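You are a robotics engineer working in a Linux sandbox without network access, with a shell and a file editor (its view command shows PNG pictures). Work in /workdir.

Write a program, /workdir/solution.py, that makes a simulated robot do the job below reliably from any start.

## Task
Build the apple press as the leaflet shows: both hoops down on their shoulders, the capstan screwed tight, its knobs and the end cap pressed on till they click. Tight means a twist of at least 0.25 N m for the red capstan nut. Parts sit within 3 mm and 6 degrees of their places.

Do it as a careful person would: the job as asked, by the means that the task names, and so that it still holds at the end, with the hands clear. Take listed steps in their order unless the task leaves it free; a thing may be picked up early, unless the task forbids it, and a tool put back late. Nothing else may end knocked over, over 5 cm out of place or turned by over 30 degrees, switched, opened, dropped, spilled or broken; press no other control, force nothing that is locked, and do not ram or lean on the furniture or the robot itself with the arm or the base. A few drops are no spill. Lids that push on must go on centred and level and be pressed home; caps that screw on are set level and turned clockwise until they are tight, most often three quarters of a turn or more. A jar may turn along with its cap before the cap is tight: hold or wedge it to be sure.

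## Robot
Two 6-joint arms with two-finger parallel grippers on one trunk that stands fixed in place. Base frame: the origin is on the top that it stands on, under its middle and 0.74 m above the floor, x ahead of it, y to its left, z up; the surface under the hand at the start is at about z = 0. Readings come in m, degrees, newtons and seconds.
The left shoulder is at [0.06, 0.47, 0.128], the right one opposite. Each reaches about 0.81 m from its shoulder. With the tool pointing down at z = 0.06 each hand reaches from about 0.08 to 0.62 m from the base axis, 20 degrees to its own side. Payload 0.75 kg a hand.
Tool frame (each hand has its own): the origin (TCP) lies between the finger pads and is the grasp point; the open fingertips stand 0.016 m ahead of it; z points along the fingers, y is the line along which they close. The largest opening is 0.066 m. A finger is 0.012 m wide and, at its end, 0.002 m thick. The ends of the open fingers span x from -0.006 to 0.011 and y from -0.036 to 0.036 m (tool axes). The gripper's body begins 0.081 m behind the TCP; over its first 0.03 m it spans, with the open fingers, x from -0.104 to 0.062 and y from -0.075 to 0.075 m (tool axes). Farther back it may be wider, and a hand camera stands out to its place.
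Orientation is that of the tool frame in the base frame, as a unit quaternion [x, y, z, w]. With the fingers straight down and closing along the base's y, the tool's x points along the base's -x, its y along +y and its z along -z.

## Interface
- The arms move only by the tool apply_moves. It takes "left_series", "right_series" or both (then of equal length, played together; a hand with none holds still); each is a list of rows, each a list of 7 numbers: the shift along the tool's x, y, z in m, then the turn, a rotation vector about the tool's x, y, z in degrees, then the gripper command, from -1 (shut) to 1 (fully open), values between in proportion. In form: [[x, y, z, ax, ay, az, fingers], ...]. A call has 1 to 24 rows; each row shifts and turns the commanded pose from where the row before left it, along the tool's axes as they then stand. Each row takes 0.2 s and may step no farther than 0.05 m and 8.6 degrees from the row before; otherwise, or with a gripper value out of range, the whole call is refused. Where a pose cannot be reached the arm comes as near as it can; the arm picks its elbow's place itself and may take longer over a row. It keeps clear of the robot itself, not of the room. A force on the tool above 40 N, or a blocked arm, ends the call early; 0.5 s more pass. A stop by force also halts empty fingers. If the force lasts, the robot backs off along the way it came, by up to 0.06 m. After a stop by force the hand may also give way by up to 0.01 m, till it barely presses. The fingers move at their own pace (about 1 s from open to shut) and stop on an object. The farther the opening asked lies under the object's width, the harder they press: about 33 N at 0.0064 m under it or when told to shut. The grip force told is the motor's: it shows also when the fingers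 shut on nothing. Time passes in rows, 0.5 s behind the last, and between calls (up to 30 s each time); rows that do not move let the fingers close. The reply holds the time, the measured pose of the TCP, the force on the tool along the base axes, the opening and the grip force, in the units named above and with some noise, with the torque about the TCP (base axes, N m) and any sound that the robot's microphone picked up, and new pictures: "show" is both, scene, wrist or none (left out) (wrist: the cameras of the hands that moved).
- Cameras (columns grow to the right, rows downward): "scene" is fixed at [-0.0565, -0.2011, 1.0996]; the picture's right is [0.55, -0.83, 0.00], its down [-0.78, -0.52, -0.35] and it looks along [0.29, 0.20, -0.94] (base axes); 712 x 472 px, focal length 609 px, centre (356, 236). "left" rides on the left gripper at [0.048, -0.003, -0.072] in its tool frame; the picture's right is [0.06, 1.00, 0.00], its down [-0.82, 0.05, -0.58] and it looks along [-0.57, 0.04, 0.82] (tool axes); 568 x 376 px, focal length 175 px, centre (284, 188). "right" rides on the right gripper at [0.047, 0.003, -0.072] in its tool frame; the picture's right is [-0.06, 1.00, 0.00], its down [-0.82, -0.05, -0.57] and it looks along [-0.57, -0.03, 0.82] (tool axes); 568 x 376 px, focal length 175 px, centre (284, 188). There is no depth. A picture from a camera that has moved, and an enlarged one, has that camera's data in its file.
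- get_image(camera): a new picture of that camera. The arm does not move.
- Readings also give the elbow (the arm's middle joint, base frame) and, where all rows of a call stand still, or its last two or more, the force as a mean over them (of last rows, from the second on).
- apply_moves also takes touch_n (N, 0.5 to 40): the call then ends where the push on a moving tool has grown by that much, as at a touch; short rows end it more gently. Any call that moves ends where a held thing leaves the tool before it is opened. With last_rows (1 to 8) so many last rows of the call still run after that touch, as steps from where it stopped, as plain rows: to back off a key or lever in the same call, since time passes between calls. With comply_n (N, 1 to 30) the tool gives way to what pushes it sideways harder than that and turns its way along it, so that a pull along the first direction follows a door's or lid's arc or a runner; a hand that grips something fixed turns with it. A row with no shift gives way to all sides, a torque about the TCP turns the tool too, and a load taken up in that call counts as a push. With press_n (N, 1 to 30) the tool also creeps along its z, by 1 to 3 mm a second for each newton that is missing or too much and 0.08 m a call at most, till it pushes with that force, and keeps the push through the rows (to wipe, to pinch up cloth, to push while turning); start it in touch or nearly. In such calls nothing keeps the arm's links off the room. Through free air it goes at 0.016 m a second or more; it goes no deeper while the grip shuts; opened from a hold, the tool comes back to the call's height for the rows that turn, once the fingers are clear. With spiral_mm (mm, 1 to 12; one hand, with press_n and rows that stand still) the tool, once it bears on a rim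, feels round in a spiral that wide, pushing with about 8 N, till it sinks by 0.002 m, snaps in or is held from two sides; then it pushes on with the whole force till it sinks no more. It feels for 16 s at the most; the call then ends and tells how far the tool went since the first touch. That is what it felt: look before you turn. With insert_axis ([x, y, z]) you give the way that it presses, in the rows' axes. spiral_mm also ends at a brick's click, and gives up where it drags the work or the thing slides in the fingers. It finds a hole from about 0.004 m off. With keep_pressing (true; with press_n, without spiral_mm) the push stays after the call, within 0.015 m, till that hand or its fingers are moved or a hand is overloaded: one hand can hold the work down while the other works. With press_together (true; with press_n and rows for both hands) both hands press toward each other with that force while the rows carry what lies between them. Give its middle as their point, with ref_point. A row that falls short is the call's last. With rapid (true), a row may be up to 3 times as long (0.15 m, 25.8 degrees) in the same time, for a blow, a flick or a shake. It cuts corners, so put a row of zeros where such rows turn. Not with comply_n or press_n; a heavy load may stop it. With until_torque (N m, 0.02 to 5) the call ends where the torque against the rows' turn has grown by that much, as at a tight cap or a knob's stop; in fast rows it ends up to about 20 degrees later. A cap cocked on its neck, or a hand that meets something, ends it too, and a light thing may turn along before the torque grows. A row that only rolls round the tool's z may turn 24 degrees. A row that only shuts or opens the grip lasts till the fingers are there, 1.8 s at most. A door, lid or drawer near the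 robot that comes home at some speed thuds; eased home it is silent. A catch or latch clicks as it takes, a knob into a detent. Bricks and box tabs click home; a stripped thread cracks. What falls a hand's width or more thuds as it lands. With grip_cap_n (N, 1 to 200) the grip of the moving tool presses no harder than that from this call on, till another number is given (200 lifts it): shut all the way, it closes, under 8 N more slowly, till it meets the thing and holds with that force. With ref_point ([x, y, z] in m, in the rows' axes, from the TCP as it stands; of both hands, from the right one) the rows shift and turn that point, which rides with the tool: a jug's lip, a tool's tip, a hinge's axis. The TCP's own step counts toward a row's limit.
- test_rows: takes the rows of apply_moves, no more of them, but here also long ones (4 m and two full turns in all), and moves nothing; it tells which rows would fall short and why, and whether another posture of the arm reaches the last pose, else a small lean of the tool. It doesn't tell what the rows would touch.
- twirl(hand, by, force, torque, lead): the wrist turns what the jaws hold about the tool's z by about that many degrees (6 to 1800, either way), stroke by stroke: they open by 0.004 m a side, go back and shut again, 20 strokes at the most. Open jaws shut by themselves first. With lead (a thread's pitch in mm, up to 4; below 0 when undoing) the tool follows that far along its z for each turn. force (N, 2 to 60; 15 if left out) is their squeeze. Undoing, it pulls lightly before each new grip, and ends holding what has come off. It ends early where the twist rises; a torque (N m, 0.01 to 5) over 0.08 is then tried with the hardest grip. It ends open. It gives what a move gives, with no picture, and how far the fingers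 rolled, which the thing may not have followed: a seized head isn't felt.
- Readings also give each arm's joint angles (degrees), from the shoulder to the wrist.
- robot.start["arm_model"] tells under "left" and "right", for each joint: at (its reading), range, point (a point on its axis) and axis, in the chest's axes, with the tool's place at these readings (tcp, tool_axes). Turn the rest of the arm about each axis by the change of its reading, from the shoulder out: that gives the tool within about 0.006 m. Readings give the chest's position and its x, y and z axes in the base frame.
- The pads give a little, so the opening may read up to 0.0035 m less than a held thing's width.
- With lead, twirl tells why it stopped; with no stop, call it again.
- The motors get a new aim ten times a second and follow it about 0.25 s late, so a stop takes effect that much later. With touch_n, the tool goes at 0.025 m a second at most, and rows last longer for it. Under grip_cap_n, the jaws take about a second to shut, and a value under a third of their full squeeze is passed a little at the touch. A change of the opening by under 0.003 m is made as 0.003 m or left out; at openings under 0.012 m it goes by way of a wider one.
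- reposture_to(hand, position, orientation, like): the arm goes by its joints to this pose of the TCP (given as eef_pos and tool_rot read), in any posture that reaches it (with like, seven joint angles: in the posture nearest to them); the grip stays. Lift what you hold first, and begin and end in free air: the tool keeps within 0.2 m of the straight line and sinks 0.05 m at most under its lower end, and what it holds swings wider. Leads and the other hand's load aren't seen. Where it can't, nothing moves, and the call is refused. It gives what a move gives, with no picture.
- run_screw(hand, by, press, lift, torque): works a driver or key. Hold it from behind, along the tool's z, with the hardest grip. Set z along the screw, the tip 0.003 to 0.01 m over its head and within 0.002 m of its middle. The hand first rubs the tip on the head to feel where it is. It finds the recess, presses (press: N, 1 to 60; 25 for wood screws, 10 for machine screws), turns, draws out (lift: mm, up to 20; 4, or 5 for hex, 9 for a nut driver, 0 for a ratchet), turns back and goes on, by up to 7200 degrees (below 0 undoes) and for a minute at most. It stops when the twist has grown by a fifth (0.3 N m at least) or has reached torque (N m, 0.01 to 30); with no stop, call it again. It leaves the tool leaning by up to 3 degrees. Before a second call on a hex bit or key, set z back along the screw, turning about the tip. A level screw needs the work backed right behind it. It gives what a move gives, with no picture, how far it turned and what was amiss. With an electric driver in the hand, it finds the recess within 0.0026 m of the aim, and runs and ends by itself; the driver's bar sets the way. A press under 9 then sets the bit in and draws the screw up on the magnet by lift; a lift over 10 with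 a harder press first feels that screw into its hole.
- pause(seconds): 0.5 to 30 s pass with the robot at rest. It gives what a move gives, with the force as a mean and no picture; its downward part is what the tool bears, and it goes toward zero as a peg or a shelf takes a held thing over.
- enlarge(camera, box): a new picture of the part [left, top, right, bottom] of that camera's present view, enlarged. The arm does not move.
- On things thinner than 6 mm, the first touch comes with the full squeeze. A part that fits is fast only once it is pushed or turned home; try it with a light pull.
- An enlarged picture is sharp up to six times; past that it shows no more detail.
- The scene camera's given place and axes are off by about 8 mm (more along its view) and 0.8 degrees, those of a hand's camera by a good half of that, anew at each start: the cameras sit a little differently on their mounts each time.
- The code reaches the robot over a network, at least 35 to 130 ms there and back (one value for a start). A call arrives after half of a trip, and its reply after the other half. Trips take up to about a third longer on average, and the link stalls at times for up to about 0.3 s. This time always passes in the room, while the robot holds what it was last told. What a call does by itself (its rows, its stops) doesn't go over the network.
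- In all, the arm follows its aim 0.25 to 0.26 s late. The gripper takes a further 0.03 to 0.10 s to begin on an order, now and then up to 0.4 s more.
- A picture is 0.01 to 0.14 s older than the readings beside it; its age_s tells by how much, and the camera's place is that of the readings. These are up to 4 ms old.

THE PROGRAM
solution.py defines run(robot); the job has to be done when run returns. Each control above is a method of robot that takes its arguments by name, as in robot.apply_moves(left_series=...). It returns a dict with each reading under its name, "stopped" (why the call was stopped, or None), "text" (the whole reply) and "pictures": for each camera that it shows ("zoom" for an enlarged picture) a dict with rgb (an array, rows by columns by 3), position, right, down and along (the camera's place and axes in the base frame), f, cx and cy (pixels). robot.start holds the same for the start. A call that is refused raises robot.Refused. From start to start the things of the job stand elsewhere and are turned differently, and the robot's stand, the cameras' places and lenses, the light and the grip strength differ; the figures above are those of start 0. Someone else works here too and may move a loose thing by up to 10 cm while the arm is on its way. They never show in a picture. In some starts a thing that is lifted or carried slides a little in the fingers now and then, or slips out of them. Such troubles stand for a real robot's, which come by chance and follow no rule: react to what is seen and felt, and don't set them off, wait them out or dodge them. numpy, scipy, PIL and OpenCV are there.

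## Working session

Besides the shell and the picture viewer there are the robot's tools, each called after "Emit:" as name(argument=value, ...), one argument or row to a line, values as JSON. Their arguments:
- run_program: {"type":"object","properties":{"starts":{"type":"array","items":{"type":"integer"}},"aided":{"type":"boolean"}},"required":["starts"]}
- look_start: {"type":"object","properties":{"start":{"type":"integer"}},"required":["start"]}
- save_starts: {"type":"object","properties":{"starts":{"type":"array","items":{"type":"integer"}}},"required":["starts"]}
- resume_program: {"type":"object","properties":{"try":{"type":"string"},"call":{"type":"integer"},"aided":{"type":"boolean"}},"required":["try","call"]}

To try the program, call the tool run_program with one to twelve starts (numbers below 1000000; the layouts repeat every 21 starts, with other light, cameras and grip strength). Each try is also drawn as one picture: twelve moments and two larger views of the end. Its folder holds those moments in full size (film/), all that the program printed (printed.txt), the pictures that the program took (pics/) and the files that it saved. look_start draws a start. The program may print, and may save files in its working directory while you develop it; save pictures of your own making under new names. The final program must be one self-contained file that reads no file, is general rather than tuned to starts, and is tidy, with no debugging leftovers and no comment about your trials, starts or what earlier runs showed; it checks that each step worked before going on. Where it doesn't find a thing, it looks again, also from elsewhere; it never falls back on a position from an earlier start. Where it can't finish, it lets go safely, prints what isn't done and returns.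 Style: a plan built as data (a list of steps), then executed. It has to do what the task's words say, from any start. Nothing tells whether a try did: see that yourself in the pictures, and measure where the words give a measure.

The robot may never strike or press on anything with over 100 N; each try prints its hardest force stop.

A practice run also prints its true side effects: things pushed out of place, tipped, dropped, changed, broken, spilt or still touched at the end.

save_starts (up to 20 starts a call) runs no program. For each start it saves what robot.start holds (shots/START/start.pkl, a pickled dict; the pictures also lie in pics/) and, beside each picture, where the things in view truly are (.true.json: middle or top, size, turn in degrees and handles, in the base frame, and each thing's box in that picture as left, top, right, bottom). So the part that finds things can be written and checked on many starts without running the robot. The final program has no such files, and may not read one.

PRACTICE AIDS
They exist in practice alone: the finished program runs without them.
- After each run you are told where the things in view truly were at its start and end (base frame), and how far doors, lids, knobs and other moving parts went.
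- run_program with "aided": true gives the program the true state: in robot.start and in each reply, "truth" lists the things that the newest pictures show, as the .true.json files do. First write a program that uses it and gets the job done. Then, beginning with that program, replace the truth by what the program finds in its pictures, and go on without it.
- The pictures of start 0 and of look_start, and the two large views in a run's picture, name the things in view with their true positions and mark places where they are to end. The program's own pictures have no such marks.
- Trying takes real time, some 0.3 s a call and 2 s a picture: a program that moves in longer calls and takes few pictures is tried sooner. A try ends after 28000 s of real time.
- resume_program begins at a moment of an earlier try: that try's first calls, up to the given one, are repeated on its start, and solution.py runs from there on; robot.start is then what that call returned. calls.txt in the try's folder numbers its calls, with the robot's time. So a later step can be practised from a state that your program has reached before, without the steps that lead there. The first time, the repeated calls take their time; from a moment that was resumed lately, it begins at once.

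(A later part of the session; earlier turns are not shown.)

```bash
cd /workdir; cat src/00_head.py src/10_mesh.py src/20_fit.py
```

```text
"""Builds the apple press of the leaflet with two arms.

Every part is found by fitting its model to the pictures. The hand's camera then steers each
grasp and each insertion, because the arms' own readings are some degrees off.
"""
import copy
import functools
import itertools
from dataclasses import dataclass, field, replace

import cv2
import numpy as np
from scipy.ndimage import minimum_filter1d
from scipy.optimize import least_squares
from scipy.spatial import cKDTree
from scipy.spatial.transform import Rotation

cv2.setNumThreads(1)

MM = 0.001
DEG = np.pi / 180
X, Y, Z = np.eye(3)


# ---------------------------------------------------------------- poses (4 x 4 matrices)

def unit(v):
    return v / np.maximum(np.linalg.norm(v, axis=-1, keepdims=True), 1e-12)


def frame(rotation=None, position=(0, 0, 0)):
    pose = np.eye(4)
    if rotation is not None:
        pose[:3, :3] = rotation
    pose[:3, 3] = position
    return pose


def shift(x=0.0, y=0.0, z=0.0):
    return frame(None, (x, y, z))


def turn(vector):
    return frame(cv2.Rodrigues(np.array(vector, float))[0])


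def twist(six):
    """The pose that shifts by the first three numbers and turns by the last three."""
    return frame(turn(six[3:])[:3, :3], six[:3])


def rotvec(pose):
    return Rotation.from_matrix(pose[:3, :3]).as_rotvec()


def six_of(pose):
    return np.r_[pose[:3, 3], rotvec(pose)]


def inv(pose):
    back = pose[:3, :3].T
    return frame(back, -back @ pose[:3, 3])


def carry(pose, points):
    return np.asarray(points) @ pose[:3, :3].T + pose[:3, 3]


def yaw_of(pose):
    return np.arctan2(pose[1, 0], pose[0, 0])


def wrap(angle, period=2 * np.pi):
    return (angle + period / 2) % period - period / 2


def flat(x, y, yaw=0.0, z=0.0):
    return shift(x, y, z) @ turn(yaw * Z)


def about(point, move):
    return shift(*point) @ move @ shift(*-np.asarray(point))


def turn_onto(a, b):
    """The smallest turn that takes direction a to direction b."""
    axis = np.cross(a, b)
    return turn(unit(axis) * np.arctan2(np.linalg.norm(axis), np.dot(a, b)))


def between(a, b, share):
    """The pose that lies this share of the way from a to b."""
    return a @ twist(share * six_of(inv(a) @ b))


# ---------------------------------------------------------------- shapes

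COLOURS = {'table': (130, 150, 130), 'red': (185, 55, 55), 'oak': (190, 135, 75), 'beech': (235, 180, 115),
           'walnut': (125, 68, 38), 'ply': (155, 98, 55), 'steel': (160, 168, 188), 'black': (34, 34, 37),
           'brass': (180, 150, 50), 'paper': (250, 245, 230)}


class Mesh:
    """Closed triangle surfaces, each lofted through rings of points (given in mm)."""

    def __init__(self, *solids):
        points, faces, colours, self.spans = [], [], [], []
        count = 0
        for rings, hollow, colour in solids:
            rings = np.asarray(rings, float) * MM
            k, n = rings.shape[:2]
            index = np.arange(k * n).reshape(k, n)
            a, b = (index, np.roll(index, -1, 0)) if hollow else (index[:-1], index[1:])
            a2, b2 = np.roll(a, -1, 1), np.roll(b, -1, 1)
            tris = [np.stack([a, a2, b2], -1).reshape(-1, 3), np.stack([a, b2, b], -1).reshape(-1, 3)]
            if not hollow:
                for ring in (index[0][::-1], index[-1]):
                    tris.append(np.stack([np.full(n - 2, ring[0]), ring[1:-1], ring[2:]], -1))
            tris, corners = np.vstack(tris), rings.reshape(-1, 3)
            if np.linalg.det(corners[tris]).sum() < 0:
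                tris = tris[:, ::-1]
            points.append(corners)
            faces.append(tris + count)
            colours += [COLOURS[colour]] * len(tris)
            self.spans.append(slice(count, count + k * n))
            count += k * n
        self.points, self.faces, self.colours = np.vstack(points), np.vstack(faces), np.array(colours, float)
        corners = self.points[self.faces]
        self.normals = unit(np.cross(corners[:, 1] - corners[:, 0], corners[:, 2] - corners[:, 0]))
        sides = np.stack([self.faces, np.roll(self.faces, -1, 1)], -1).reshape(-1, 2)
        order = np.argsort(sides.min(1) * count + sides.max(1), kind='stable')
        self.edges = sides[order[::2]]
        self.wings = np.stack([order[::2], order[1::2]], -1) // 3
        first, second = self.normals[self.wings[:, 0]], self.normals[self.wings[:, 1]]
        self.sharp = (first * second).sum(1) < np.cos(32 * DEG)
        self.middle = (self.points.min(0) + self.points.max(0)) / 2
        self.radius = np.linalg.norm(self.points - self.middle, axis=1).max()

    def skin(self, spacing):
        """Points all over the surface, about this far apart."""
        corners = self.points[self.faces]
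        spots = []
        for triangle in corners:
            lengths = np.linalg.norm(triangle - np.roll(triangle, 1, 0), axis=1)
            a, b, c = np.roll(triangle, -lengths.argmin() - 1, 0)
            u, v = np.meshgrid(*(np.linspace(0, 1, int(1.5 * size / spacing) + 2) for size in (lengths.max(), lengths.min())))
            spots.append(a + u.reshape(-1, 1) * (b - a + v.reshape(-1, 1) * (c - b)))
        spots = np.vstack([self.points, *spots])
        return spots[np.unique(np.floor(spots / spacing) @ [1, 1e3, 1e6], return_index=True)[1]]


def lathe(colour, profile, hollow=False, pose=None, sides=32):
    """A solid of revolution about z from a profile of (radius, height) pairs."""
    angles = np.arange(sides) * 2 * np.pi / sides
    grow = 1 + (np.pi / sides) ** 2 / 3
    rings = np.array([np.c_[grow * r * np.cos(angles), grow * r * np.sin(angles), np.full(sides, z)] for r, z in profile])
    return (rings if pose is None else carry(pose, rings)), hollow, colour


def tube(colour, inner, outer, low, high, sides=32):
    return lathe(colour, [(inner, low), (outer, low), (outer, high), (inner, high)], True, sides=sides)


def prism(colour, outline, low, high, pose=None):
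    rings = np.array([[(x, y, z) for x, y in outline] for z in (low, high)])
    return (rings if pose is None else carry(pose, rings)), False, colour


def box(colour, xs, ys, zs, pose=None):
    return prism(colour, [(xs[0], ys[0]), (xs[1], ys[0]), (xs[1], ys[1]), (xs[0], ys[1])], *zs, pose)


# ---------------------------------------------------------------- pictures and model fitting

class Picture:
    """A camera picture; pose is the camera's frame (right, down, along) in the base frame."""

    def __init__(self, data):
        self.rgb = np.asarray(data['rgb'])
        self.smooth = cv2.GaussianBlur(self.rgb.astype(np.float32), (0, 0), 0.7)
        self.f, self.centre = data['f'], np.array([data['cx'], data['cy']]) - 0.5
        self.size = np.array(self.rgb.shape[1::-1])
        u, _, vt = np.linalg.svd(np.c_[data['right'], data['down'], data['along']])
        self.told = frame(u @ vt, data['position'])
        self.pose = self.told
        self.doubt = 1e-4       # how far off the camera's height may be
        self.covers = []        # the robot's own meshes in view, with their poses in the camera's frame

    def shrunk(self, scale):
        small = copy.copy(self)
        small.smooth = cv2.resize(self.smooth, None, fx=scale, fy=scale, interpolation=cv2.INTER_AREA)
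        small.f, small.centre = self.f * scale, (self.centre + 0.5) * scale - 0.5
        small.size = np.array(small.smooth.shape[1::-1])
        return small

    def pixels(self, points):
        """Where points of the camera's frame show."""
        return self.centre + self.f * points[..., :2] / np.maximum(points[..., 2:], 1e-3)

    def project(self, points):
        return self.pixels(carry(inv(self.pose), points))

    def inside(self, pixels, margin=0):
        return ((pixels >= margin) & (pixels <= self.size - 1 - margin)).all(-1)

    def on_plane(self, pixels, height=0.0):
        """The points at this height that show at the pixels."""
        rays = (np.asarray(pixels, float) - self.centre) / self.f @ self.pose[:3, :2].T + self.pose[:3, 2]
        return self.pose[:3, 3] + rays * (height - self.pose[2, 3]) / np.minimum(rays[..., 2:], -1e-3)

    def sample(self, image, pixels):
        where = pixels.astype(np.float32)
        return cv2.remap(image, where[..., 0], where[..., 1], cv2.INTER_LINEAR, borderMode=cv2.BORDER_REPLICATE)


def facets(picture, mesh, pose):
    """A mesh's corners in the camera's frame, which faces are turned to it, and their shaded colours."""
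    points = carry(pose, mesh.points)
    normals = mesh.normals @ pose[:3, :3].T
    front = (normals * points[mesh.faces[:, 0]]).sum(1) < 0
    return points, front, mesh.colours * (0.62 + 0.38 * normals @ picture.pose[2, :3])[:, None]


def depths_behind(rays, triangles):
    """For each ray and triangle, the depth at which they meet (infinite where they don't)."""
    weights = np.cross(np.roll(triangles, -1, 1), np.roll(triangles, -2, 1))
    weights /= np.minimum((weights[:, 0] * triangles[:, 0]).sum(1), -1e-18)[:, None, None]
    a, b, c = (rays.astype(np.float32) @ weights[:, k].T.astype(np.float32) for k in range(3))
    hit = (a >= 0) & (b >= 0) & (c >= 0)
    depths = np.full(a.shape, np.inf, np.float32)
    depths[hit] = 1 / np.maximum(a[hit] + b[hit] + c[hit], 1e-9)
    return depths


class Outline:
    """Points on the visible edges of a mesh, with the picture's edges that lie near each."""

    def __init__(self, picture, mesh, pose, blockers, reach, most=500):
        self.picture = picture
        points, front, shades = facets(picture, mesh, pose)
        seen = front[mesh.wings]
        chosen = np.flatnonzero(((seen[:, 0] != seen[:, 1]) | (mesh.sharp & seen[:, 0]))
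                                & (points[mesh.edges, 2].min(1) > 0.005))
        ends = picture.pixels(points[mesh.edges[chosen]])
        lengths = np.minimum(np.linalg.norm(ends[:, 1] - ends[:, 0], axis=1), 600)
        total = np.cumsum(lengths)
        marks = np.arange(1.0, lengths.sum(), max(2.5, lengths.sum() / (1.6 * most)))
        which = np.searchsorted(total, marks)
        edge, share = chosen[which], (1 - (total[which] - marks) / lengths[which])[:, None]
        spots = points[mesh.edges[edge, 0]] * (1 - share) + points[mesh.edges[edge, 1]] * share
        pixels = picture.pixels(spots)
        along = unit(ends[which, 1] - ends[which, 0])
        keep = picture.inside(pixels, 3)
        edge, share, spots, pixels, along = (v[keep] for v in (edge, share, spots, pixels, along))

        triangles, colours = [points[mesh.faces[front]]], [shades[front]]
        for other, other_pose in blockers:
            corners, facing, tones = facets(picture, other, other_pose)
            triangles.append(corners[other.faces[facing]])
            colours.append(tones[facing])
        triangles, colours = np.vstack(triangles), np.vstack(colours)
        corners = picture.pixels(triangles)
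        near = (corners.max(1) >= pixels.min(0, initial=1e9)).all(1) & (corners.min(1) <= pixels.max(0, initial=-1e9)).all(1)
        near[0] = True
        gaps = depths_behind(spots / spots[:, 2:], triangles[near]) - spots[:, 2:].astype(np.float32)
        keep = gaps.min(1) > -0.7 * MM
        gaps[gaps < 0.7 * MM] = np.inf
        behind = np.where(np.isfinite(gaps.min(1))[:, None], colours[near][gaps.argmin(1)], COLOURS['table'])
        wings = mesh.wings[edge]
        left, right = (np.where(front[wings[:, k]][:, None], shades[wings[:, k]], behind) for k in (0, 1))
        expected = np.where((front[wings[:, 0]] | front[wings[:, 1]])[:, None], right - left, 0)[keep]

        self.ends, self.share = mesh.edges[edge[keep]], share[keep]
        self.points = mesh.points[self.ends[:, 0]] * (1 - self.share) + mesh.points[self.ends[:, 1]] * self.share
        self.pixels, along = pixels[keep], along[keep]
        self.across = np.c_[-along[:, 1], along[:, 0]]
        self.worth = np.clip(np.linalg.norm(expected, axis=1) / 60, 0.15, 1)
        self.offsets, self.strengths = self._edges(along, expected, int(reach))

    def _edges(self, along, expected, reach, count=5):
        """The strongest steps of colour across each edge point; those that go the wrong way count little."""
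        if not len(self.pixels):
            return np.zeros((0, count)), np.zeros((0, count))
        steps = np.arange(-reach - 2, reach + 3)
        line = self.pixels[:, None] + steps[:, None] * self.across[:, None]
        profile = sum(self.picture.sample(self.picture.smooth, line + k * along[:, None]) for k in (-1.2, 0, 1.2)) / 3
        slope = profile[:, 2:] - profile[:, :-2]
        size = np.linalg.norm(slope, axis=2)
        a, b, c = size[:, :-2], size[:, 1:-1], size[:, 2:]
        agrees = (unit(slope[:, 1:-1]) * unit(expected)[:, None]).sum(2)
        contrast = b / (40 + profile[:, 2:-2].mean(2))
        strength = contrast ** 2 / (contrast ** 2 + 0.12 ** 2) * (b >= a) * (b > c)
        strength *= 1 - self.worth[:, None] * np.clip(0.55 - agrees, 0, 0.85)
        offset = steps[2:-2] + 0.5 * (a - c) / np.minimum(a - 2 * b + c, -1e-6)
        best = np.argsort(-strength, axis=1)[:, :count]
        return np.take_along_axis(np.clip(offset, -reach - 1, reach + 1), best, 1), np.take_along_axis(strength, best, 1)

    def moved(self, pose):
        """How far each point lies across its edge from where it was, with the mesh at this pose."""
        return ((self.picture.pixels(carry(pose, self.points)) - self.pixels) * self.across).sum(1)

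    def match(self, moved, spread):
        """For each point, the offset of the edge that it belongs to, a weight, and how well it matches."""
        likely = self.strengths * np.exp(-0.5 * ((self.offsets - moved[:, None]) / spread) ** 2)
        total = likely.sum(1)
        target = (likely * self.offsets).sum(1) / np.maximum(total, 1e-9)
        return target, self.worth * total / (total + 0.15), np.minimum(total, 1)


@dataclass
class Fit:
    x: np.ndarray
    covariance: np.ndarray
    scores: list
    counts: list

    @property
    def score(self):
        return np.dot(self.scores, self.counts) / max(sum(self.counts), 1)


def fit(targets, poses_of, prior, reaches=(10, 4), start=None):
    """Finds the numbers x for which the meshes' edges lie best on those in the pictures.

    targets are (picture, mesh, blockers); poses_of(x) gives each mesh's pose in its camera's frame.
    prior holds the spreads (or the covariance) of x about zero; reaches are the search widths in pixels.
    """
    prior = np.asarray(prior, float)
    firmness = np.linalg.inv(np.diag(prior ** 2) if prior.ndim == 1 else prior)
    x = np.zeros(len(prior)) if start is None else np.array(start, float)
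    for reach in reaches:
        outlines = [Outline(picture, mesh, pose, blockers, reach)
                    for (picture, mesh, blockers), pose in zip(targets, poses_of(x))]

        def moved(values):
            return [outline.moved(pose) for outline, pose in zip(outlines, poses_of(values))]

        slopes = np.stack([np.concatenate(moved(x + 1e-5 * e)) for e in np.eye(len(x))], 1) / 1e-5
        for spread in np.geomspace(reach / 2, max(0.8, reach / 8), 9):
            now = moved(x)
            matches = [outline.match(offsets, spread) for outline, offsets in zip(outlines, now)]
            target, weight, _ = (np.concatenate(v) for v in zip(*matches))
            weighted = slopes.T * weight / (2.0 + spread) ** 2
            information = weighted @ slopes + firmness
            x = x + np.linalg.solve(information, weighted @ (target - np.concatenate(now)) - firmness @ x)
    counts = [outline.worth.sum() for outline in outlines]
    scores = [outline.match(offsets, 1.2)[2] @ outline.worth / max(count, 1e-9)
              for outline, offsets, count in zip(outlines, moved(x), counts)]
    return Fit(x, np.linalg.inv(information), scores, counts)
```

```bash
cd /workdir; cat src/25_parts.py src/30_arm.py
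```

```text
# ---------------------------------------------------------------- the parts (sizes in mm)

FLOOR, SOLE, RIM, SPINDLE_TOP, BASKET = 24.3, 26.0, 42.8, 172.0, 46.0


def pan_mesh():
    solids = [lathe('red', [(88, 19), (91.7, 21.7), (91.7, 38.8), (87.6, 38.8), (87.6, FLOOR), (69.8, FLOOR), (69.8, RIM),
                            (66.2, RIM), (66.2, FLOOR), (5.5, FLOOR), (5.5, 69)], sides=40),
              lathe('steel', [(5.9, 69), (5.9, 164), (4.8, SPINDLE_TOP)], sides=16),
              lathe('red', [(6.7, 88), (6.7, 112)], pose=shift(z=27) @ turn(-90 * DEG * Y), sides=16)]
    for k in range(8):
        solids.append(box('red', (42.5, 45.3), (-17.3, 17.3), (FLOOR, RIM), turn(k * 45 * DEG * Z)))
        solids.append(prism('red', [(43.6, 0), (64.4, -8.6), (64.4, 8.6)], FLOOR, 41.9, turn((k + 0.5) * 45 * DEG * Z)))
    return Mesh(*solids)


def stave_mesh():
    """Its origin is the foot of the flat face, and x points out of the basket."""
    def ring(radius, z, half=16.05, face=0.0):
        back = [(np.sqrt(radius ** 2 - y ** 2) - BASKET, y, z) for y in np.linspace(-half, half, 5)]
        return [(face, half, z), (face, -half, z), *back]

    steps = [(65.05, 0), (65.05, 31), (61.05, 31.1), (61.05, 72.8), (57.05, 73.8), (57.05, 91), (53.05, 97.1, 14.55, 1.45)]
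    return Mesh(([ring(*step) for step in steps], False, 'oak'))


def capstan_mesh():
    arm = [(52.2 + 8.4 * np.cos(a), 8.4 * np.sin(a)) for a in np.linspace(-90, 90, 7) * DEG] + [(10, 8.4), (10, -8.4)]
    solids = [tube('red', 6.5, 15.5, 0, 20, 24)]
    for side in (np.eye(4), turn(np.pi * Z)):
        solids.append(prism('red', arm, 7.2, 15.9, side))
        solids.append(lathe('steel', [(3.95, 15.9), (3.95, 30.3), (2.5, 32)], pose=side @ shift(52.1), sides=12))
    return Mesh(*solids)


def finger_mesh(opening, whole=True):
    """Both fingers in the tool's frame: their wedges and, if whole, the loops that hide part of the view."""
    solids = []
    for side in (1, -1):
        rings = []
        for back in (0, 70):
            low, high, z = -1.9 - 0.343 * back, 8.4 + 0.195 * back, 14.7 - back
            inner = opening / MM / 2 - 0.15 + 0.092 * back
            outer = inner + 0.5 + 0.356 * back
            rings.append([(low, side * inner, z), (high, side * inner, z), (high, side * outer, z), (low, side * outer, z)])
        solids.append((rings, False, 'black'))
        if whole:
            solids.append(box('black', (10, 33), side * (opening / MM / 2 + np.array([3, 30])), (-62, -41)))
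    return Mesh(*solids)


def stand_mesh():
    """The robot's fixed parts: the pole in the middle and the feet of both arms."""
    solids = [lathe('steel', [(56, 0), (56, 25), (34, 35), (34, 80)], sides=12),
              lathe('steel', [(27, 0), (32, 680)], pose=shift(3, 0, 60) @ turn(-17.3 * DEG * Y), sides=8)]
    for side in (1, -1):
        solids.append(lathe('black', [(110, 0), (110, 15), (72, 20), (72, 170)], pose=shift(60, 470 * side), sides=16))
        solids.append(box('black', (-125, 0), (side * 410, side * 530), (0, 65)))
    return Mesh(*solids)


def rack_mesh(lit=False):
    """The rack that the staves came in, or only those faces of it that lie in the light."""
    solids = [box('beech', (-12, 12), (-103, 103), (7, 8)) if lit else box('beech', (-58, 58), (-105, 105), (0, 8))]
    low = 19.9 if lit else 8
    for side in (1, -1):
        solids += [box('beech', side * np.array(xs), (-105, 105), (low, 21.7)) for xs in ((17.2, 24.8), (47.3, 54.9))]
        solids += [box('beech', (side * 24.8, side * 47.3), (y - 4.9, y + 4.9), (low, 20)) for y in range(-100, 101, 50)]
    return Mesh(*solids)


PAD = np.array([3.3, 0, 11]) * MM       # where the fingertips bear, in the tool's frame
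LEANS = np.arange(-60, 61, 10) * DEG
STEEP = np.radians([-70, -60, -50, 50, 60, 70])


@dataclass
class Grasp:
    pose: np.ndarray        # of the tool in the part's frame
    width: float
    penalty: float = 0.0


def grasps(point, width, spins=(0,), leans=LEANS, penalty=0.0):
    """Grasps at a point (mm). At spin 0 the fingers close along y; the tool leans about that line.

    Upright grasps are best, and those are worst at which the fingers hide the part from the hand's camera.
    """
    return [Grasp(shift(*np.multiply(point, MM)) @ turn(spin * DEG * Z) @ turn((np.pi - lean) * Y) @ shift(*-PAD),
                  width * MM, penalty + 0.7 * lean ** 2 + 1.2 * np.exp(-(lean / DEG / 20 + 1.5) ** 2))
            for spin in spins for lean in leans]


def resting(mesh, *turns):
    """The mesh's pose on a top after these turns, with its middle over the origin."""
    pose = np.eye(4)
    for vector in turns:
        pose = turn(np.multiply(vector, DEG)) @ pose
    middle = carry(pose, mesh.middle)
    return shift(-middle[0], -middle[1], -carry(pose, mesh.points)[:, 2].min()) @ pose


@dataclass(eq=False)
class Kind:
    name: str
    mesh: Mesh
    tint: str
    count: int = 1
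    turns: int = 24         # how many turns about its axis leave it the same; 24 stands for round
    grasps: list = field(default_factory=list)
    tips: tuple = ()        # the turns by which it can lie on its side

    def __post_init__(self):
        self.rests = [np.eye(4)] + [resting(self.mesh, vector) for vector in self.tips]
        self.height = self.mesh.points[:, 2].max()
        self.skin = self.mesh.skin(2.5 * MM if self.mesh.radius < 0.2 else 8 * MM)
        self.twins = np.array([turn(2 * np.pi * k / self.turns * Z) for k in range(self.turns)])


STAND = Kind('stand', stand_mesh(), 'black', turns=1)
PAN = Kind('pan', pan_mesh(), 'red', turns=1)
LEAFLET = Kind('leaflet', Mesh(box('paper', (0, 298), (-210, 210), (0, 1), turn(-59 * DEG * Y))), 'pale', turns=1)
RACK = Kind('rack', rack_mesh(), 'wood', turns=2)
DRAIN = Kind('drain plate', Mesh(lathe('steel', [(7.4, 0), (40.8, 0), (40.8, 3), (12.8, 3), (12.8, 18), (7.4, 18)], True)),
             'pale', grasps=grasps((0, 0, 12.5), 25.6))
STAVE = Kind('stave', stave_mesh(), 'wood', 8, 1, tips=((90, 0, 0), (-90, 0, 0), (0, -90, 0), (0, 83.6, 0)),
             grasps=grasps((5.5, 0, 83), 11, (90, -90)) + grasps((4.5, 0, 83), 32.1, (0, 180), penalty=1.5)
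             + grasps((9, 0, 60), 32.1, (0, 180), STEEP, 2) + grasps((5, 0, 60), 32.1, (0, 180), STEEP, 2))
BLACK_HOOP = Kind('black hoop', Mesh(tube('black', 62, 65, 0, 18, 48)), 'black', grasps=grasps((0, 63.5, 13), 3, (0, 180)))
SILVER_HOOP = Kind('silver hoop', Mesh(tube('steel', 58, 60.7, 0, 13, 48)), 'pale', grasps=grasps((0, 59.3, 8.5), 2.7, (0, 180)))
PRESS_PLATE = Kind('press plate', Mesh(tube('ply', 7, 40.4, 0, 16), tube('red', 7, 17.8, 16, 28)), 'wood',
                   grasps=grasps((0, 0, 24), 35.6))
BLOCK = Kind('block', Mesh(tube('beech', 6.9, 24, 0, 28)), 'wood', 2, grasps=grasps((0, 0, 20), 48))
WASHER = Kind('washer', Mesh(tube('brass', 7.2, 16.6, 0, 9)), 'brass', grasps=grasps((0, 0, 6.5), 33.2))
CAPSTAN = Kind('capstan', capstan_mesh(), 'red', turns=2, grasps=grasps((0, 0, 13), 31))
KNOB = Kind('knob', Mesh(lathe('walnut', [(4, 14), (4, 0), (10.3, 0), (10.3, 16.8), (11.76, 26.2), (8.8, 32.6), (3.6, 33.9)],
                               sides=24)), 'wood', 2, tips=((0, 86.8, 0),), grasps=grasps((0, 0, 12), 20.6, leans=1.5 * LEANS))
CAP = Kind('end cap', Mesh(lathe('black', [(10.4, 0), (10.4, 14), (7, 17.6), (1, 19)], sides=24)), 'black',
           grasps=grasps((0, 0, 9), 20.8))
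LOOSE = [PRESS_PLATE, CAPSTAN, BLACK_HOOP, SILVER_HOOP, DRAIN, BLOCK, WASHER, STAVE, KNOB, CAP]


@dataclass(eq=False)
class Thing:
    kind: Kind
    pose: np.ndarray
    rating: float = 1.0     # how well it matched the last picture that showed it

    @property
    def middle(self):
        return carry(self.pose, self.kind.mesh.middle)


# ---------------------------------------------------------------- arms

WIDEST = 0.066
UPPER_ARM, FOREARM, HAND = np.array([0.06, 0, 0.3]), 0.3, 0.2
LOWEST = np.radians([-168, -98, 2, -160, 12, -168])
HIGHEST = np.radians([168, 66, 170, 160, 121, 168])
STIFFNESS = np.array([43, 265, 227, 10, 37, 10])     # N m to a radian
USUAL, PARKED = np.radians([0, 15, 75, 0, 80, 0]), np.radians([-25, -22, 101, 0, 101, 0])


class Trouble(Exception):
    """A step didn't work out; it may be tried again."""


def misreading(joints, errors):
    """How far the joints truly stand from their readings."""
    return errors[:6] + errors[15:21] * np.sin(joints) + errors[21:] * np.cos(joints)


class Lag:
    """How far each joint stays behind its aim: by its weight, by friction, and by a rest that holds only nearby."""

    def __init__(self):
        self.sizes = np.radians([[0, 0.22, 0], [-0.92, 0.58, 0], [-0.35, 0.5, 0], [0.58, 0.19, 0], [-0.26, 0.19, 0], [0, 0.33, 0]])
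        self.doubts = np.array([np.diag(np.maximum(0.3 * row, 0.1 * DEG) ** 2) for row in np.abs(self.sizes)])

    @staticmethod
    def terms(joints, ways):
        weight, rubbing = np.ones(6), np.ones(6)
        weight[1] = (np.sin(joints[1] + 0.2) + np.sin(joints[1] + joints[2])) / 1.17
        weight[3] = np.sin(joints[3]) * np.sin(joints[4]) * np.sin(joints[1] + joints[2])
        rubbing[1] = 0.1 + 0.9 * abs(weight[1])
        return np.c_[weight, ways * rubbing, np.ones(6)]

    def at(self, joints, ways):
        return (self.terms(joints, ways) * self.sizes).sum(1)

    def forget(self, moved):
        kept = np.exp(-moved / (30 * DEG))
        self.sizes[:, 2] *= kept
        self.doubts *= np.outer([1, 1, kept], [1, 1, kept])
        self.doubts[:, 2, 2] += (1.03 - kept ** 2) * (0.15 * DEG) ** 2

    def learn(self, joints, ways, behind, chosen):
        errors = behind - self.at(joints, ways)
        noise = np.array([0.11, 0.11, 0.11, 0.11, 0.11, 0.15]) * DEG + np.array([0, 0.5, 1, 0, 0.5, 0]) * 0.03 * DEG / np.sin(joints[2] / 2 - 0.1) ** 1.5
        for k in np.flatnonzero(chosen & (np.abs(errors) < 1.2 * DEG)):
            terms = self.terms(joints, ways)[k]
            gain = self.doubts[k] @ terms / (terms @ self.doubts[k] @ terms + noise[k] ** 2)
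            self.sizes[k] += gain * errors[k]
            self.doubts[k] -= np.outer(gain, terms @ self.doubts[k])


class Arm:
    """One arm. Joints are those that it reads; poses are true ones, as far as errors is known."""

    def __init__(self, robot, side):
        self.robot, self.side = robot, side
        self.sign = 1 if side == 'right' else -1
        self.shoulder = np.array([0.06, -0.47 * self.sign, 0.128])
        self.errors = np.zeros(27)      # joint offsets, the camera's place on the hand, the base's shift, the joints' waves
        self.nudge = np.eye(4)          # what the last look found to be left of the error
        self.load = None                # the thing that it holds, with its pose in the tool's frame
        self.lag, self.adrift = Lag(), True     # adrift: the motors' aim is only roughly known
        self.fingers = WIDEST
        self.read(robot.start)
        self.aim = self.joints
        first = Picture(robot.start['pictures'][side])
        self.lens, self.mount = first, inv(self.nominal(self.joints)) @ first.told

    def links(self, joints):
        """The elbow, the wrist and the tool's pose for each row of joint angles."""
        q = np.atleast_2d(joints) * [self.sign, 1, 1, self.sign, 1, self.sign]
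        fore = Rotation.from_euler('ZY', np.c_[q[:, 0], q[:, 1] + q[:, 2]])
        elbow = self.shoulder + Rotation.from_euler('ZY', q[:, :2]).apply(UPPER_ARM)
        wrist = elbow + fore.apply(FOREARM * Z)
        tool = np.tile(np.eye(4), (len(q), 1, 1))
        tool[:, :3, :3] = (fore * Rotation.from_euler('ZYZ', q[:, 3:])).as_matrix()
        tool[:, :3, 3] = wrist + HAND * tool[:, :3, 2]
        return elbow, wrist, tool

    def nominal(self, joints):
        tools = self.links(joints)[2]
        return tools if np.ndim(joints) > 1 else tools[0]

    def solve(self, poses):
        """The joint angles for nominal poses; NaN where the arm is too short."""
        reach = poses[..., :3, 3] - HAND * poses[..., :3, 2] - self.shoulder
        upper, bend = np.linalg.norm(UPPER_ARM), np.arctan2(UPPER_ARM[0], UPPER_ARM[2])
        cosine = ((reach ** 2).sum(-1) - upper ** 2 - FOREARM ** 2) / (2 * upper * FOREARM)
        elbow = np.arccos(np.clip(cosine, -1, 1))
        swing = np.arctan2(reach[..., 1], reach[..., 0])
        lift = (np.arctan2(np.hypot(reach[..., 0], reach[..., 1]), reach[..., 2]) - bend
                - np.arctan2(FOREARM * np.sin(elbow), upper + FOREARM * np.cos(elbow)))
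        fore = Rotation.from_euler('ZY', np.stack([swing, lift + elbow + bend], -1)).as_matrix()
        m = np.swapaxes(fore, -1, -2) @ poses[..., :3, :3]
        q = np.stack([swing, lift, elbow + bend, np.arctan2(m[..., 1, 2], m[..., 0, 2]),
                      np.arccos(np.clip(m[..., 2, 2], -1, 1)), np.arctan2(m[..., 2, 1], -m[..., 2, 0])], -1)
        return np.where(cosine[..., None] < 1, q * [self.sign, 1, 1, self.sign, 1, self.sign], np.nan)

    def tool(self, joints=None, errors=None):
        joints, errors = self.joints if joints is None else joints, self.errors if errors is None else errors
        return self.nudge @ shift(*errors[12:15]) @ self.nominal(joints + misreading(joints, errors))

    def camera(self, joints=None, errors=None):
        errors = self.errors if errors is None else errors
        return self.tool(joints, errors) @ twist(errors[6:12]) @ self.mount

    def joints_for(self, poses):
        true = self.solve(inv(self.nudge @ shift(*self.errors[12:15])) @ poses)
        return true - misreading(true - misreading(true, self.errors), self.errors)

    @staticmethod
    def allows(joints, spare=0.0):
        """Whether the joints lie in their ranges, with the elbow bent by this much more than it must be."""
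        return ((joints > LOWEST) & (joints < HIGHEST)).all(-1) & (joints[..., 2] > 19 * DEG + spare)

    def read(self, reply):
        """Takes in a reply. The joints read coarsely, so the finer reading of the tool's position refines them."""
        self.reply = reply
        joints = np.radians(np.delete(reply[self.side + '_joint angles'], 2))
        places = self.nominal(joints + 1e-5 * np.eye(7, 6))[:, :3, 3]
        slopes = (places[:6] - places[6]) / 1e-5
        off = reply[self.side + '_eef_pos'] - places[6]
        self.joints = joints + slopes @ np.linalg.solve(slopes.T @ slopes + 0.01 * np.eye(3), off)
        self.opening = reply[self.side + '_opening']
        self.force = np.array(reply.get(self.side + '_mean force', reply[self.side + '_ft_force']))
        self.torque = np.array(reply[self.side + '_ft_torque'])

    def slopes(self, point):
        """How a point of the tool's frame shifts, and how the tool turns, with each joint."""
        poses = self.tool(self.joints + 1e-5 * np.eye(7, 6)) @ shift(*point)
        return np.array([np.r_[(pose - poses[6])[:3, 3], rotvec(pose @ inv(poses[6]))] for pose in poses[:6]]).T / 1e-5

    def rows(self, aims):
        """The rows that take the motors' aim through these joint angles."""
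        poses, rows = self.nominal(np.vstack([self.aim, aims])), []
        for a, b in zip(poses, poses[1:]):
            step = six_of(inv(a) @ b)
            count = int(max(np.linalg.norm(step[:3]) / 0.049, np.linalg.norm(step[3:]) / (8.5 * DEG))) + 1
            for k in range(count):
                part = six_of(inv(twist(step * k / count)) @ twist(step * (k + 1) / count))
                rows.append([*np.round(np.r_[part[:3], part[3:] / DEG], 9).tolist(), 2 * self.fingers / WIDEST - 1])
        return rows

    def send(self, aims, **options):
        """Takes the motors' aim through these joint angles; returns why it stopped, if it did."""
        rows = self.rows(aims)
        for first in range(0, len(rows), 24):
            self.read(self.robot.apply_moves(**{self.side + '_series': rows[first:first + 24]}, **options))
            if self.reply['stopped']:
                self.aim, self.adrift = self.joints + self.lag.at(self.joints, 0), True
                if self.load and 'left the tool' in self.reply['stopped']:
                    lost, self.load = self.load, None
                    raise Trouble(f'the {lost.kind.name} slipped out of the fingers')
                return self.reply['stopped']
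        self.aim = aims[-1]
        return None

    def anchor(self):
        """Gives the motors a known aim again, where the arm stands in free air."""
        aim = self.joints + self.lag.at(self.joints, 0)
        pose = self.nominal(aim)
        try:
            self.read(self.robot.reposture_to(hand=self.side, position=pose[:3, 3].tolist(), like=np.insert(aim / DEG, 2, 0).tolist(),
                                              orientation=Rotation.from_matrix(pose[:3, :3]).as_quat().tolist()))
        except self.robot.Refused:
            return
        self.aim, self.adrift = aim, bool(self.reply['stopped'])

    def follow(self, path, free=True, **options):
        """Moves through these joint angles, aiming ahead of each joint by its lag.

        In free air the aim then goes back to where friction holds the joints still, and the lag is learnt.
        """
        start, ways, runs, aims = self.joints, np.zeros(6), np.zeros(6), []
        for before, joints in zip([start, *path], path):
            step = joints - before
            ways, runs = np.clip(ways + step / (0.04 * DEG), -1, 1), step + runs * (runs * step >= 0)
            aims.append(joints + self.lag.at(joints, ways))
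        rest = [aims[-1], aims[-1], path[-1] + self.lag.at(path[-1], 0)] if free else []
        stopped = self.send(aims + rest, **options)
        if free and not stopped:
            self.lag.forget(np.abs(self.joints - start).max())
            direct = np.abs(runs - (path[-1] - start)) < 1e-6
            self.lag.learn(self.joints, ways, aims[-1] - self.joints, np.abs(runs) > np.where(direct, 0.08, 0.8) * DEG)
        return stopped

    def move(self, pose, step=0.012, **options):
        """Takes the tool along a straight line; returns why it stopped, if it did."""
        start = self.tool()
        way = six_of(inv(start) @ pose)
        count = int(max(np.linalg.norm(way[:3]) / step, np.linalg.norm(way[3:]) / (4 * DEG))) + 1
        path = self.joints_for(np.array([start @ twist(way * (k + 1) / count) for k in range(count)]))
        if not self.allows(path, -4 * DEG).all():
            raise Trouble('a place is out of reach')
        return self.follow(path, **options)

    def inch(self, point, offset):
        """Shifts a point of the tool's frame a little sideways by the two joints that do it best."""
        slopes = self.slopes(point)[:2]
        pair = max(([0, 3], [0, 4], [3, 4]), key=lambda pair: abs(np.linalg.det(slopes[:, pair])))
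        step = np.zeros(6)
        step[pair] = np.linalg.solve(slopes[:, pair], offset[:2])
        self.follow([self.joints + step * (np.abs(step) * np.linalg.norm(slopes, axis=0) > 0.25 * MM)])

    def lean(self, point, force, torque=(0, 0, 0), rows=4):
        """Aims the motors so that a point of the tool's frame pushes and twists that hard where it now stands."""
        offset = np.r_[force, torque] @ self.slopes(point) / STIFFNESS
        aim = self.joints + offset + self.lag.at(self.joints, np.clip(offset / (0.5 * DEG), -1, 1))
        return self.send([*np.linspace(self.aim, aim, rows + 1)[1:], aim, aim])

    def miss(self, pose, point=PAD):
        """How far a point of the tool's frame is from where this pose would have it."""
        return carry(pose, point) - carry(self.tool(), point)

    def grip(self, opening):
        self.fingers = float(np.clip(opening, 0, WIDEST))
        self.send([self.aim])
```

```bash
cd /workdir; cat src/40_find.py src/50_space.py
```

```text
# ---------------------------------------------------------------- finding things in a picture

BENCH = np.array([[-0.09, -0.55], [0.74, 0.57]])
RACK_TOPS = rack_mesh(lit=True)
DOUBTFUL, SURE = 0.36, 0.48     # ratings of a match


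def tints(picture):
    """Which pixels have the colour of the bench and of each sort of part; the bench gives the white balance."""
    logs = np.log(picture.smooth + 4)
    warm, blue, light = logs[..., 0] - logs[..., 1], logs[..., 2] - logs[..., 1], logs[..., 1]
    bench = (np.abs(warm + 0.03) < 0.06) & (np.abs(blue + 0.15) < 0.09) & (light > 4.3)
    usual = [np.median(v[bench]) for v in (warm, blue, light)] if bench.mean() > 0.02 else (-0.03, -0.14, 5.1)
    warm, blue, light = warm - usual[0], blue - usual[1], light - usual[2]
    strength, hue = np.hypot(warm, blue), np.arctan2(blue, warm) / DEG
    red = (warm > 0.35) & ((hue > -10) | (warm > 0.9))
    glare = picture.smooth[..., 0] > 243
    return {'bench': (strength < 0.07) & (light > -0.3) & ~glare, 'red': red,
            'wood': (strength > 0.11) & (hue > -58) & (hue < -10) & ~red | glare & (blue < -0.03) & (blue > -0.35),
            'brass': (strength > 0.25) & (hue < -56) & (hue > -110),
            'black': (light < -0.6) & (strength < 0.3),
            'pale': (warm + blue > 0.08) & (strength < 0.3) & (hue > -10) & (light > -0.6) | glare & (blue > 0)}


def stamp(picture, mesh, pose):
    """A mesh's silhouette and the pixel of its upper left corner."""
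    points, front, _ = facets(picture, mesh, pose)
    pixels = np.clip(picture.pixels(points), -picture.size, 2 * picture.size)
    corner = np.floor(pixels.min(0)).astype(int)
    image = np.zeros((np.ceil(pixels.max(0)).astype(int) - corner + 1)[::-1], np.uint8)
    for triangle in ((pixels - corner) * 16).astype(np.int32)[mesh.faces[front]]:
        cv2.fillConvexPoly(image, triangle, 1, shift=4)
    return image, corner


def window(image, corner, size):
    """A cut from an image, with zeros where it reaches over the edge."""
    return cv2.warpAffine(image, np.c_[np.eye(2), -np.asarray(corner)], tuple(map(int, size)), flags=cv2.INTER_NEAREST)


def silhouette(picture, mesh, pose):
    image, corner = stamp(picture, mesh, pose)
    return window(image, -corner, picture.size) > 0


def disc(radius):
    return cv2.getStructuringElement(cv2.MORPH_ELLIPSE, (2 * int(radius) + 1,) * 2)


class Search:
    """Explains a picture's coloured patches, the largest first, by things that rest on the bench or the rack."""

    def __init__(self, picture, known):
        distance = np.linalg.norm(picture.on_plane(picture.size / 2) - picture.pose[:3, 3])
        self.picture = picture.shrunk(min(1, 1800 * distance / picture.f))
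        self.small = picture.shrunk(min(1, 800 * distance / picture.f))
        self.fine = self.small.f / distance * MM        # pixels to a millimetre
        self.back = inv(picture.pose)
        self.tints = tints(self.small)
        ground = self.small.on_plane(np.dstack(np.meshgrid(*map(np.arange, self.small.size))))[..., :2]
        self.open = ((ground > BENCH[0]) & (ground < BENCH[1])).all(-1)
        robot = cv2.morphologyEx(self.tints['black'].astype(np.uint8), cv2.MORPH_OPEN, disc(18 * self.fine))
        self.open &= cv2.dilate(robot, disc(3 * self.fine)) == 0
        self.known = []
        for mesh, pose in picture.covers:
            self.strike(mesh, pose, 2)
        for thing in known:
            self.accept(thing, 4)

    def strike(self, mesh, pose, margin):
        if carry(pose, mesh.middle)[2] > 0.02:
            self.open &= cv2.dilate(silhouette(self.small, mesh, pose).astype(np.uint8), disc(margin * self.fine + 0.5)) == 0

    def accept(self, thing, margin=2):
        self.known.append(thing)
        before = self.open.copy()
        self.strike(thing.kind.mesh, self.back @ thing.pose, margin)
        if thing.kind is RACK:
            self.reopen(before & silhouette(self.small, RACK_TOPS, self.back @ thing.pose))

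    def reopen(self, tops):
        """Lets the rack's bright tops count as bench, so that a darker stave shows against them."""
        tops = cv2.erode(tops.astype(np.uint8), disc(1.5 * self.fine)) > 0
        if tops.sum() > 20:
            light = self.small.smooth[..., 1]
            bright = tops & (light > 0.68 * np.percentile(light[tops], 70))
            self.tints = {name: mask | bright if name == 'bench' else mask & ~bright for name, mask in self.tints.items()}
            self.open |= tops

    def values(self, kind):
        """What each pixel says for a thing of this kind that would cover it."""
        own = self.tints[kind.tint] | (self.tints['red'] & (kind is PRESS_PLATE))
        other = 0.0 if kind in (LEAFLET, SILVER_HOOP) else 0.25
        return (self.open * np.where(own, 1, np.where(self.tints['bench'], -1, -other))).astype(np.float32)

    def supported(self, kind, pose):
        """The pose, raised onto the rack if it lies over that."""
        middle = carry(pose, kind.mesh.middle)
        for rack in (thing for thing in self.known if thing.kind is RACK):
            if (np.abs(carry(inv(rack.pose), middle)[:2]) < [0.058, 0.105]).all():
                lying = kind.mesh.radius > 0.03 and (kind is not STAVE or pose[2, 2] < 0.5)
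                return shift(z=(21.7 if lying else 8) * MM - carry(pose, kind.mesh.points)[:, 2].min()) @ pose
        return pose

    def slide(self, kind, pose, values, slack):
        """Shifts a pose along the bench to where its silhouette gains most."""
        image, corner = stamp(self.small, kind.mesh, self.back @ pose)
        size = np.array(image.shape[::-1])
        slack = np.ceil(slack * size).astype(int)
        gains = cv2.matchTemplate(window(values, corner - slack, size + 2 * slack), image.astype(np.float32), cv2.TM_CCORR)
        _, gain, _, place = cv2.minMaxLoc(gains)
        middle = carry(pose, kind.mesh.middle)
        return gain, shift(*(self.small.on_plane(self.small.project(middle) + place - slack, middle[2]) - middle)) @ pose

    def proposals(self, kind, seed):
        values, found = self.values(kind), []
        for rest in kind.rests:
            turns = kind.turns if rest[2, 2] > 0.9 else 1
            middle = carry(rest, kind.mesh.middle)
            spot = self.small.on_plane(seed, middle[2])
            for yaw in np.arange(0, 360 / turns, 15 if kind.mesh.radius > 0.055 else 30) * DEG:
                if kind is not LEAFLET or np.cos(yaw) > 0.9:
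                    found.append(self.slide(kind, flat(*spot[:2], yaw) @ shift(*-middle[:2]) @ rest, values, 0.55))
        found.sort(key=lambda pair: -pair[0])
        return [self.slide(kind, self.supported(kind, pose), values, 0.1) for _, pose in found[:8]]

    def judge(self, kind, pose):
        """Fits the edges; gives how well edges and colours agree, how many pixels speak for it, and the pose."""
        middle = carry(pose, kind.mesh.middle)
        near = [(thing.kind.mesh, self.back @ thing.pose) for thing in self.known if np.linalg.norm(thing.middle - middle) < 0.16]

        ray, doubt = unit(middle - self.picture.pose[:3, 3]), self.picture.doubt

        def seen(x):
            return self.back @ about(middle, twist(np.r_[x[3] * ray, x[4:], 0]) @ flat(*x[:3])) @ pose

        reach = (3 + 60 * kind.mesh.radius) * self.fine * self.picture.f / self.small.f
        found = fit([(self.picture, kind.mesh, self.picture.covers + near)], lambda x: [seen(x)],
                    [0.006, 0.006, 0.3, doubt, 5 * doubt, 5 * doubt], (max(reach, 6), 4))
        image, corner = stamp(self.small, kind.mesh, seen(found.x))
        values = window(self.values(kind), corner, image.shape[::-1])[image > 0]
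        share = values.sum() / (np.count_nonzero(values) + 0.25 * np.sum(values == 0) + 1)
        return found.score * np.clip(share + 0.3, 0, 1), values.sum(), about(middle, flat(*found.x[:3])) @ pose

    def clashes(self, kind, pose):
        points = carry(pose, kind.skin[::4])
        return any(np.mean(cKDTree(carry(other.pose, other.kind.skin)).query(points, distance_upper_bound=0.003)[0] < 1) > 0.25
                   for other in self.known if other.kind is not RACK and np.linalg.norm(other.middle - points[0]) < 0.15)

    def shows(self, thing, tint=None):
        """What share of a thing lies in the part of the picture that isn't explained yet (and has this tint)."""
        if carry(self.back, thing.middle)[2] < 0.05 or not self.small.inside(self.small.project(thing.middle)):
            return 0.0
        image, corner = stamp(self.small, thing.kind.mesh, self.back @ thing.pose)
        return window((self.open & self.tints.get(tint, True)).astype(np.uint8), corner, image.shape[::-1])[image > 0].mean()

    def confirm(self, thing):
        """The thing as the picture shows it close to where it was."""
        near = self.slide(thing.kind, thing.pose, self.values(thing.kind), 0.008 / thing.kind.mesh.radius)[1]
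        rating, _, pose = max((self.judge(thing.kind, pose) for pose in (thing.pose, near)), key=lambda option: option[0])
        return Thing(thing.kind, pose, rating)

    def find(self, wanted, least=DOUBTFUL):
        """The things in view that aren't known yet; wanted lists their kinds, one entry for each."""
        found, wanted = [], list(wanted)
        for tint in dict.fromkeys(kind.tint for kind in wanted):
            fresh = np.ones_like(self.open)
            for _ in range(60):
                kinds = dict.fromkeys(kind for kind in wanted if kind.tint == tint)
                patches = (self.tints[tint] & self.open & fresh).astype(np.float32)
                density = cv2.GaussianBlur(patches, (0, 0), 4 * self.fine) * patches
                _, peak, _, seed = cv2.minMaxLoc(density + 0.1 * cv2.blur(density, (int(60 * self.fine),) * 2) * patches)
                if peak < 0.15 or not kinds:
                    break
                options = [(gain, kind, pose) for kind in kinds for gain, pose in self.proposals(kind, seed)]
                options.sort(key=lambda option: -option[0])
                rated = [(*self.judge(kind, pose), kind) for gain, kind, pose in options[:10] if gain > 0.7 * options[0][0] > 0]
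                rated = [option for option in rated if option[0] > least and not self.clashes(option[3], option[2])]
                radius = 12 * self.fine + cv2.distanceTransform(patches.astype(np.uint8), cv2.DIST_L2, 3)[seed[::-1]]
                if rated:
                    rating, _, pose, kind = max(rated, key=lambda option: option[0] * max(option[1], 0) ** 0.5)
                    found.append(Thing(kind, pose, rating))
                    self.accept(found[-1])
                    radius = 6 * self.fine
                    if rating > least + SURE - DOUBTFUL:
                        wanted.remove(kind)
                fresh &= cv2.circle(np.zeros(fresh.shape, np.uint8), seed, int(radius), 1, -1) == 0
        return sorted(found, key=lambda thing: -thing.rating)


# ---------------------------------------------------------------- room to move

PARTS_TOP, LEAFLET_TOP = 0.115, 0.255       # no loose part is higher than the one, nothing at all than the other


@functools.lru_cache(maxsize=None)
def hand_spheres(opening):
    """Spheres (x, y, z, radius) in the tool's frame that enclose the fingers, the gripper and its cameras."""
    half, spheres = opening / MM / 2, []
    for side in (1, -1):
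        for back in (1, 4, 8, 13, 19, 26, 34, 43, 53, 64, 76, 88):
            radius = min(0.5 + 0.178 * back, 13)
            for x in np.linspace(-1.9 - 0.343 * back + radius, 8.4 + 0.195 * back - radius, 4 if back < 30 else 3):
                spheres.append((x, side * (half + 0.092 * back + radius), 14.7 - back, 1.12 * radius))
        spheres += [(22, side * (half + 16), -52, 16), (-86, side * 12, -108, 25)]
        spheres += [(x, side * y, -101, 22) for x in (-15, 15) for y in (12, 32, max(half + 22, 40))]
    spheres += [(48, 0, -85, 18), (35, 0, -105, 22), (-50, 0, -118, 26), (0, 0, -130, 36), (0, 0, -165, 38), (0, 0, -200, 42)]
    return np.array(spheres) * MM


def arm_spheres(arm, joints, opening, load=None):
    """The middles (for each row of joints) and the radii of spheres round the forearm, the hand and its load."""
    spheres = hand_spheres(round(opening, 3))
    if load:
        points = carry(load.pose, load.kind.skin[::max(1, len(load.kind.skin) // 160)])
        spheres = np.vstack([spheres, np.c_[points, np.full(len(points), MM)]])
    tools = arm.tool(np.atleast_2d(joints))
    elbows, wrists, _ = arm.links(joints)
    middles = spheres[:, :3] @ tools[:, :3, :3].transpose(0, 2, 1) + tools[:, None, :3, 3]
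    forearm = wrists[:, None] + np.linspace(0.12, 1, 7)[:, None] * (elbows - wrists)[:, None]
    return np.concatenate([middles, forearm], 1), np.r_[spheres[:, 3], np.full(7, 0.042)]


class Space:
    """What an arm has to keep clear of: the bench, these things and its own upper arm."""
    FAR = 0.04

    def __init__(self, things, more=(), floor=0.0):
        self.tree = cKDTree(np.vstack([*(carry(thing.pose, thing.kind.skin) for thing in things), *more]))
        self.floor = floor

    def room(self, arm, joints, opening, load=None):
        """For each row of joints, the least distance to an obstacle and the height of the lowest point."""
        middles, radii = arm_spheres(arm, joints, opening, load)
        distances = middles[..., 2] - self.floor + 0.005 * (radii < 0.003)
        for group in (radii < 0.012, radii >= 0.012):
            nearest = self.tree.query(middles[:, group], distance_upper_bound=self.FAR + radii[group].max())[0]
            distances[:, group] = np.minimum(distances[:, group], nearest)
        upper = arm.links(joints)[0] - arm.shoulder
        offsets = middles[:, :-7] - arm.shoulder
        along = np.clip((offsets * upper[:, None]).sum(2) / (upper ** 2).sum(1, keepdims=True), 0, 1)
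        own = np.linalg.norm(offsets - along[..., None] * upper[:, None], axis=2) - 0.045
        distances[:, :-7] = np.minimum(distances[:, :-7], own)
        return np.minimum((distances - radii).min(1), self.FAR), (middles[..., 2] - radii).min(1)

    def gaps(self, arm, joints, opening, load=None):
        """The least distance to an obstacle for each row of joints; under zero where they aren't allowed."""
        joints = np.atleast_2d(joints)
        allowed = arm.allows(joints)
        return np.where(allowed, self.room(arm, np.where(allowed[:, None], joints, USUAL), opening, load)[0], -1.0)

    def route(self, arm, goal, height):
        """Rows of joints that take the arm to the goal; it draws up and in to get round things and over this height."""
        hops = np.radians([[0, -lift, fold, 0, 0, 0] for lift, fold in ((0, 0), (5, 0), (10, 0), (16, 4), (24, 6), (36, 16), (48, 22))])
        best = None
        for first, last in sorted(itertools.product(range(len(hops)), repeat=2), key=sum):
            corners = np.array([arm.joints, arm.joints + hops[first], goal + hops[last], goal])
            if not arm.allows(corners[1:], -6 * DEG).all():
                continue
            path = dense(corners)
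            gaps, heights = self.room(arm, path, max(arm.opening, arm.fingers), arm.load)
            places = arm.nominal(path)[:, :3, 3]
            gone = np.r_[0, np.cumsum(np.linalg.norm(np.diff(places, axis=0), axis=1))]

            def surplus(values, level, slope):
                return (values - np.minimum(level, np.minimum(values[0] + slope * gone, values[-1] + slope * (gone[-1] - gone)))).min()

            spare = min(surplus(gaps, 0.024, 0.2) + 0.002, 0.2 * (surplus(heights, height, 0.6) + 0.008))
            if surplus(gaps, 0.009, 0.05) > -0.002 and (best is None or spare > best[0]):
                best = spare, path, gaps
                if spare >= 0:
                    break
        if best is None:
            raise Trouble('there is no free way')
        return paced(arm, *best[1:])


def dense(corners):
    """Joint angles along straight lines between the corners, about a centimetre of the hand's way apart."""
    path = [corners[0]]
    for a, b in zip(corners, corners[1:]):
        path += list(np.linspace(a, b, int(np.ceil(np.abs(b - a) @ [45, 45, 45, 20, 20, 11])) + 1)[1:])
    return np.array(path + path[-1:] * (len(path) < 2))


def paced(arm, path, gaps):
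    """Rows along a path: short where little room is left, and shorter still at the start and the end."""
    poses = arm.nominal(path)
    shifts = np.linalg.norm(np.diff(poses[:, :3, 3], axis=0), axis=1)
    turns = Rotation.from_matrix(poses[:-1, :3, :3].transpose(0, 2, 1) @ poses[1:, :3, :3]).magnitude()
    pace = np.clip(0.3 + minimum_filter1d(gaps, 5)[1:] / 0.03, 0.3, 1)
    rows = np.maximum(np.maximum(shifts / 0.036, turns / (7.5 * DEG)) / pace, np.abs(np.diff(path, axis=0)).max(1) / (12 * DEG))
    total = np.r_[0, np.cumsum(rows + 1e-9)]
    steps = np.minimum(1, 0.35 * (1 + np.minimum(np.arange(int(total[-1]) + 3), np.arange(int(total[-1]) + 3)[::-1])))
    marks = np.cumsum(steps) * total[-1] / steps.sum()
    return np.stack([np.interp(marks, total, column) for column in path.T], 1)
```

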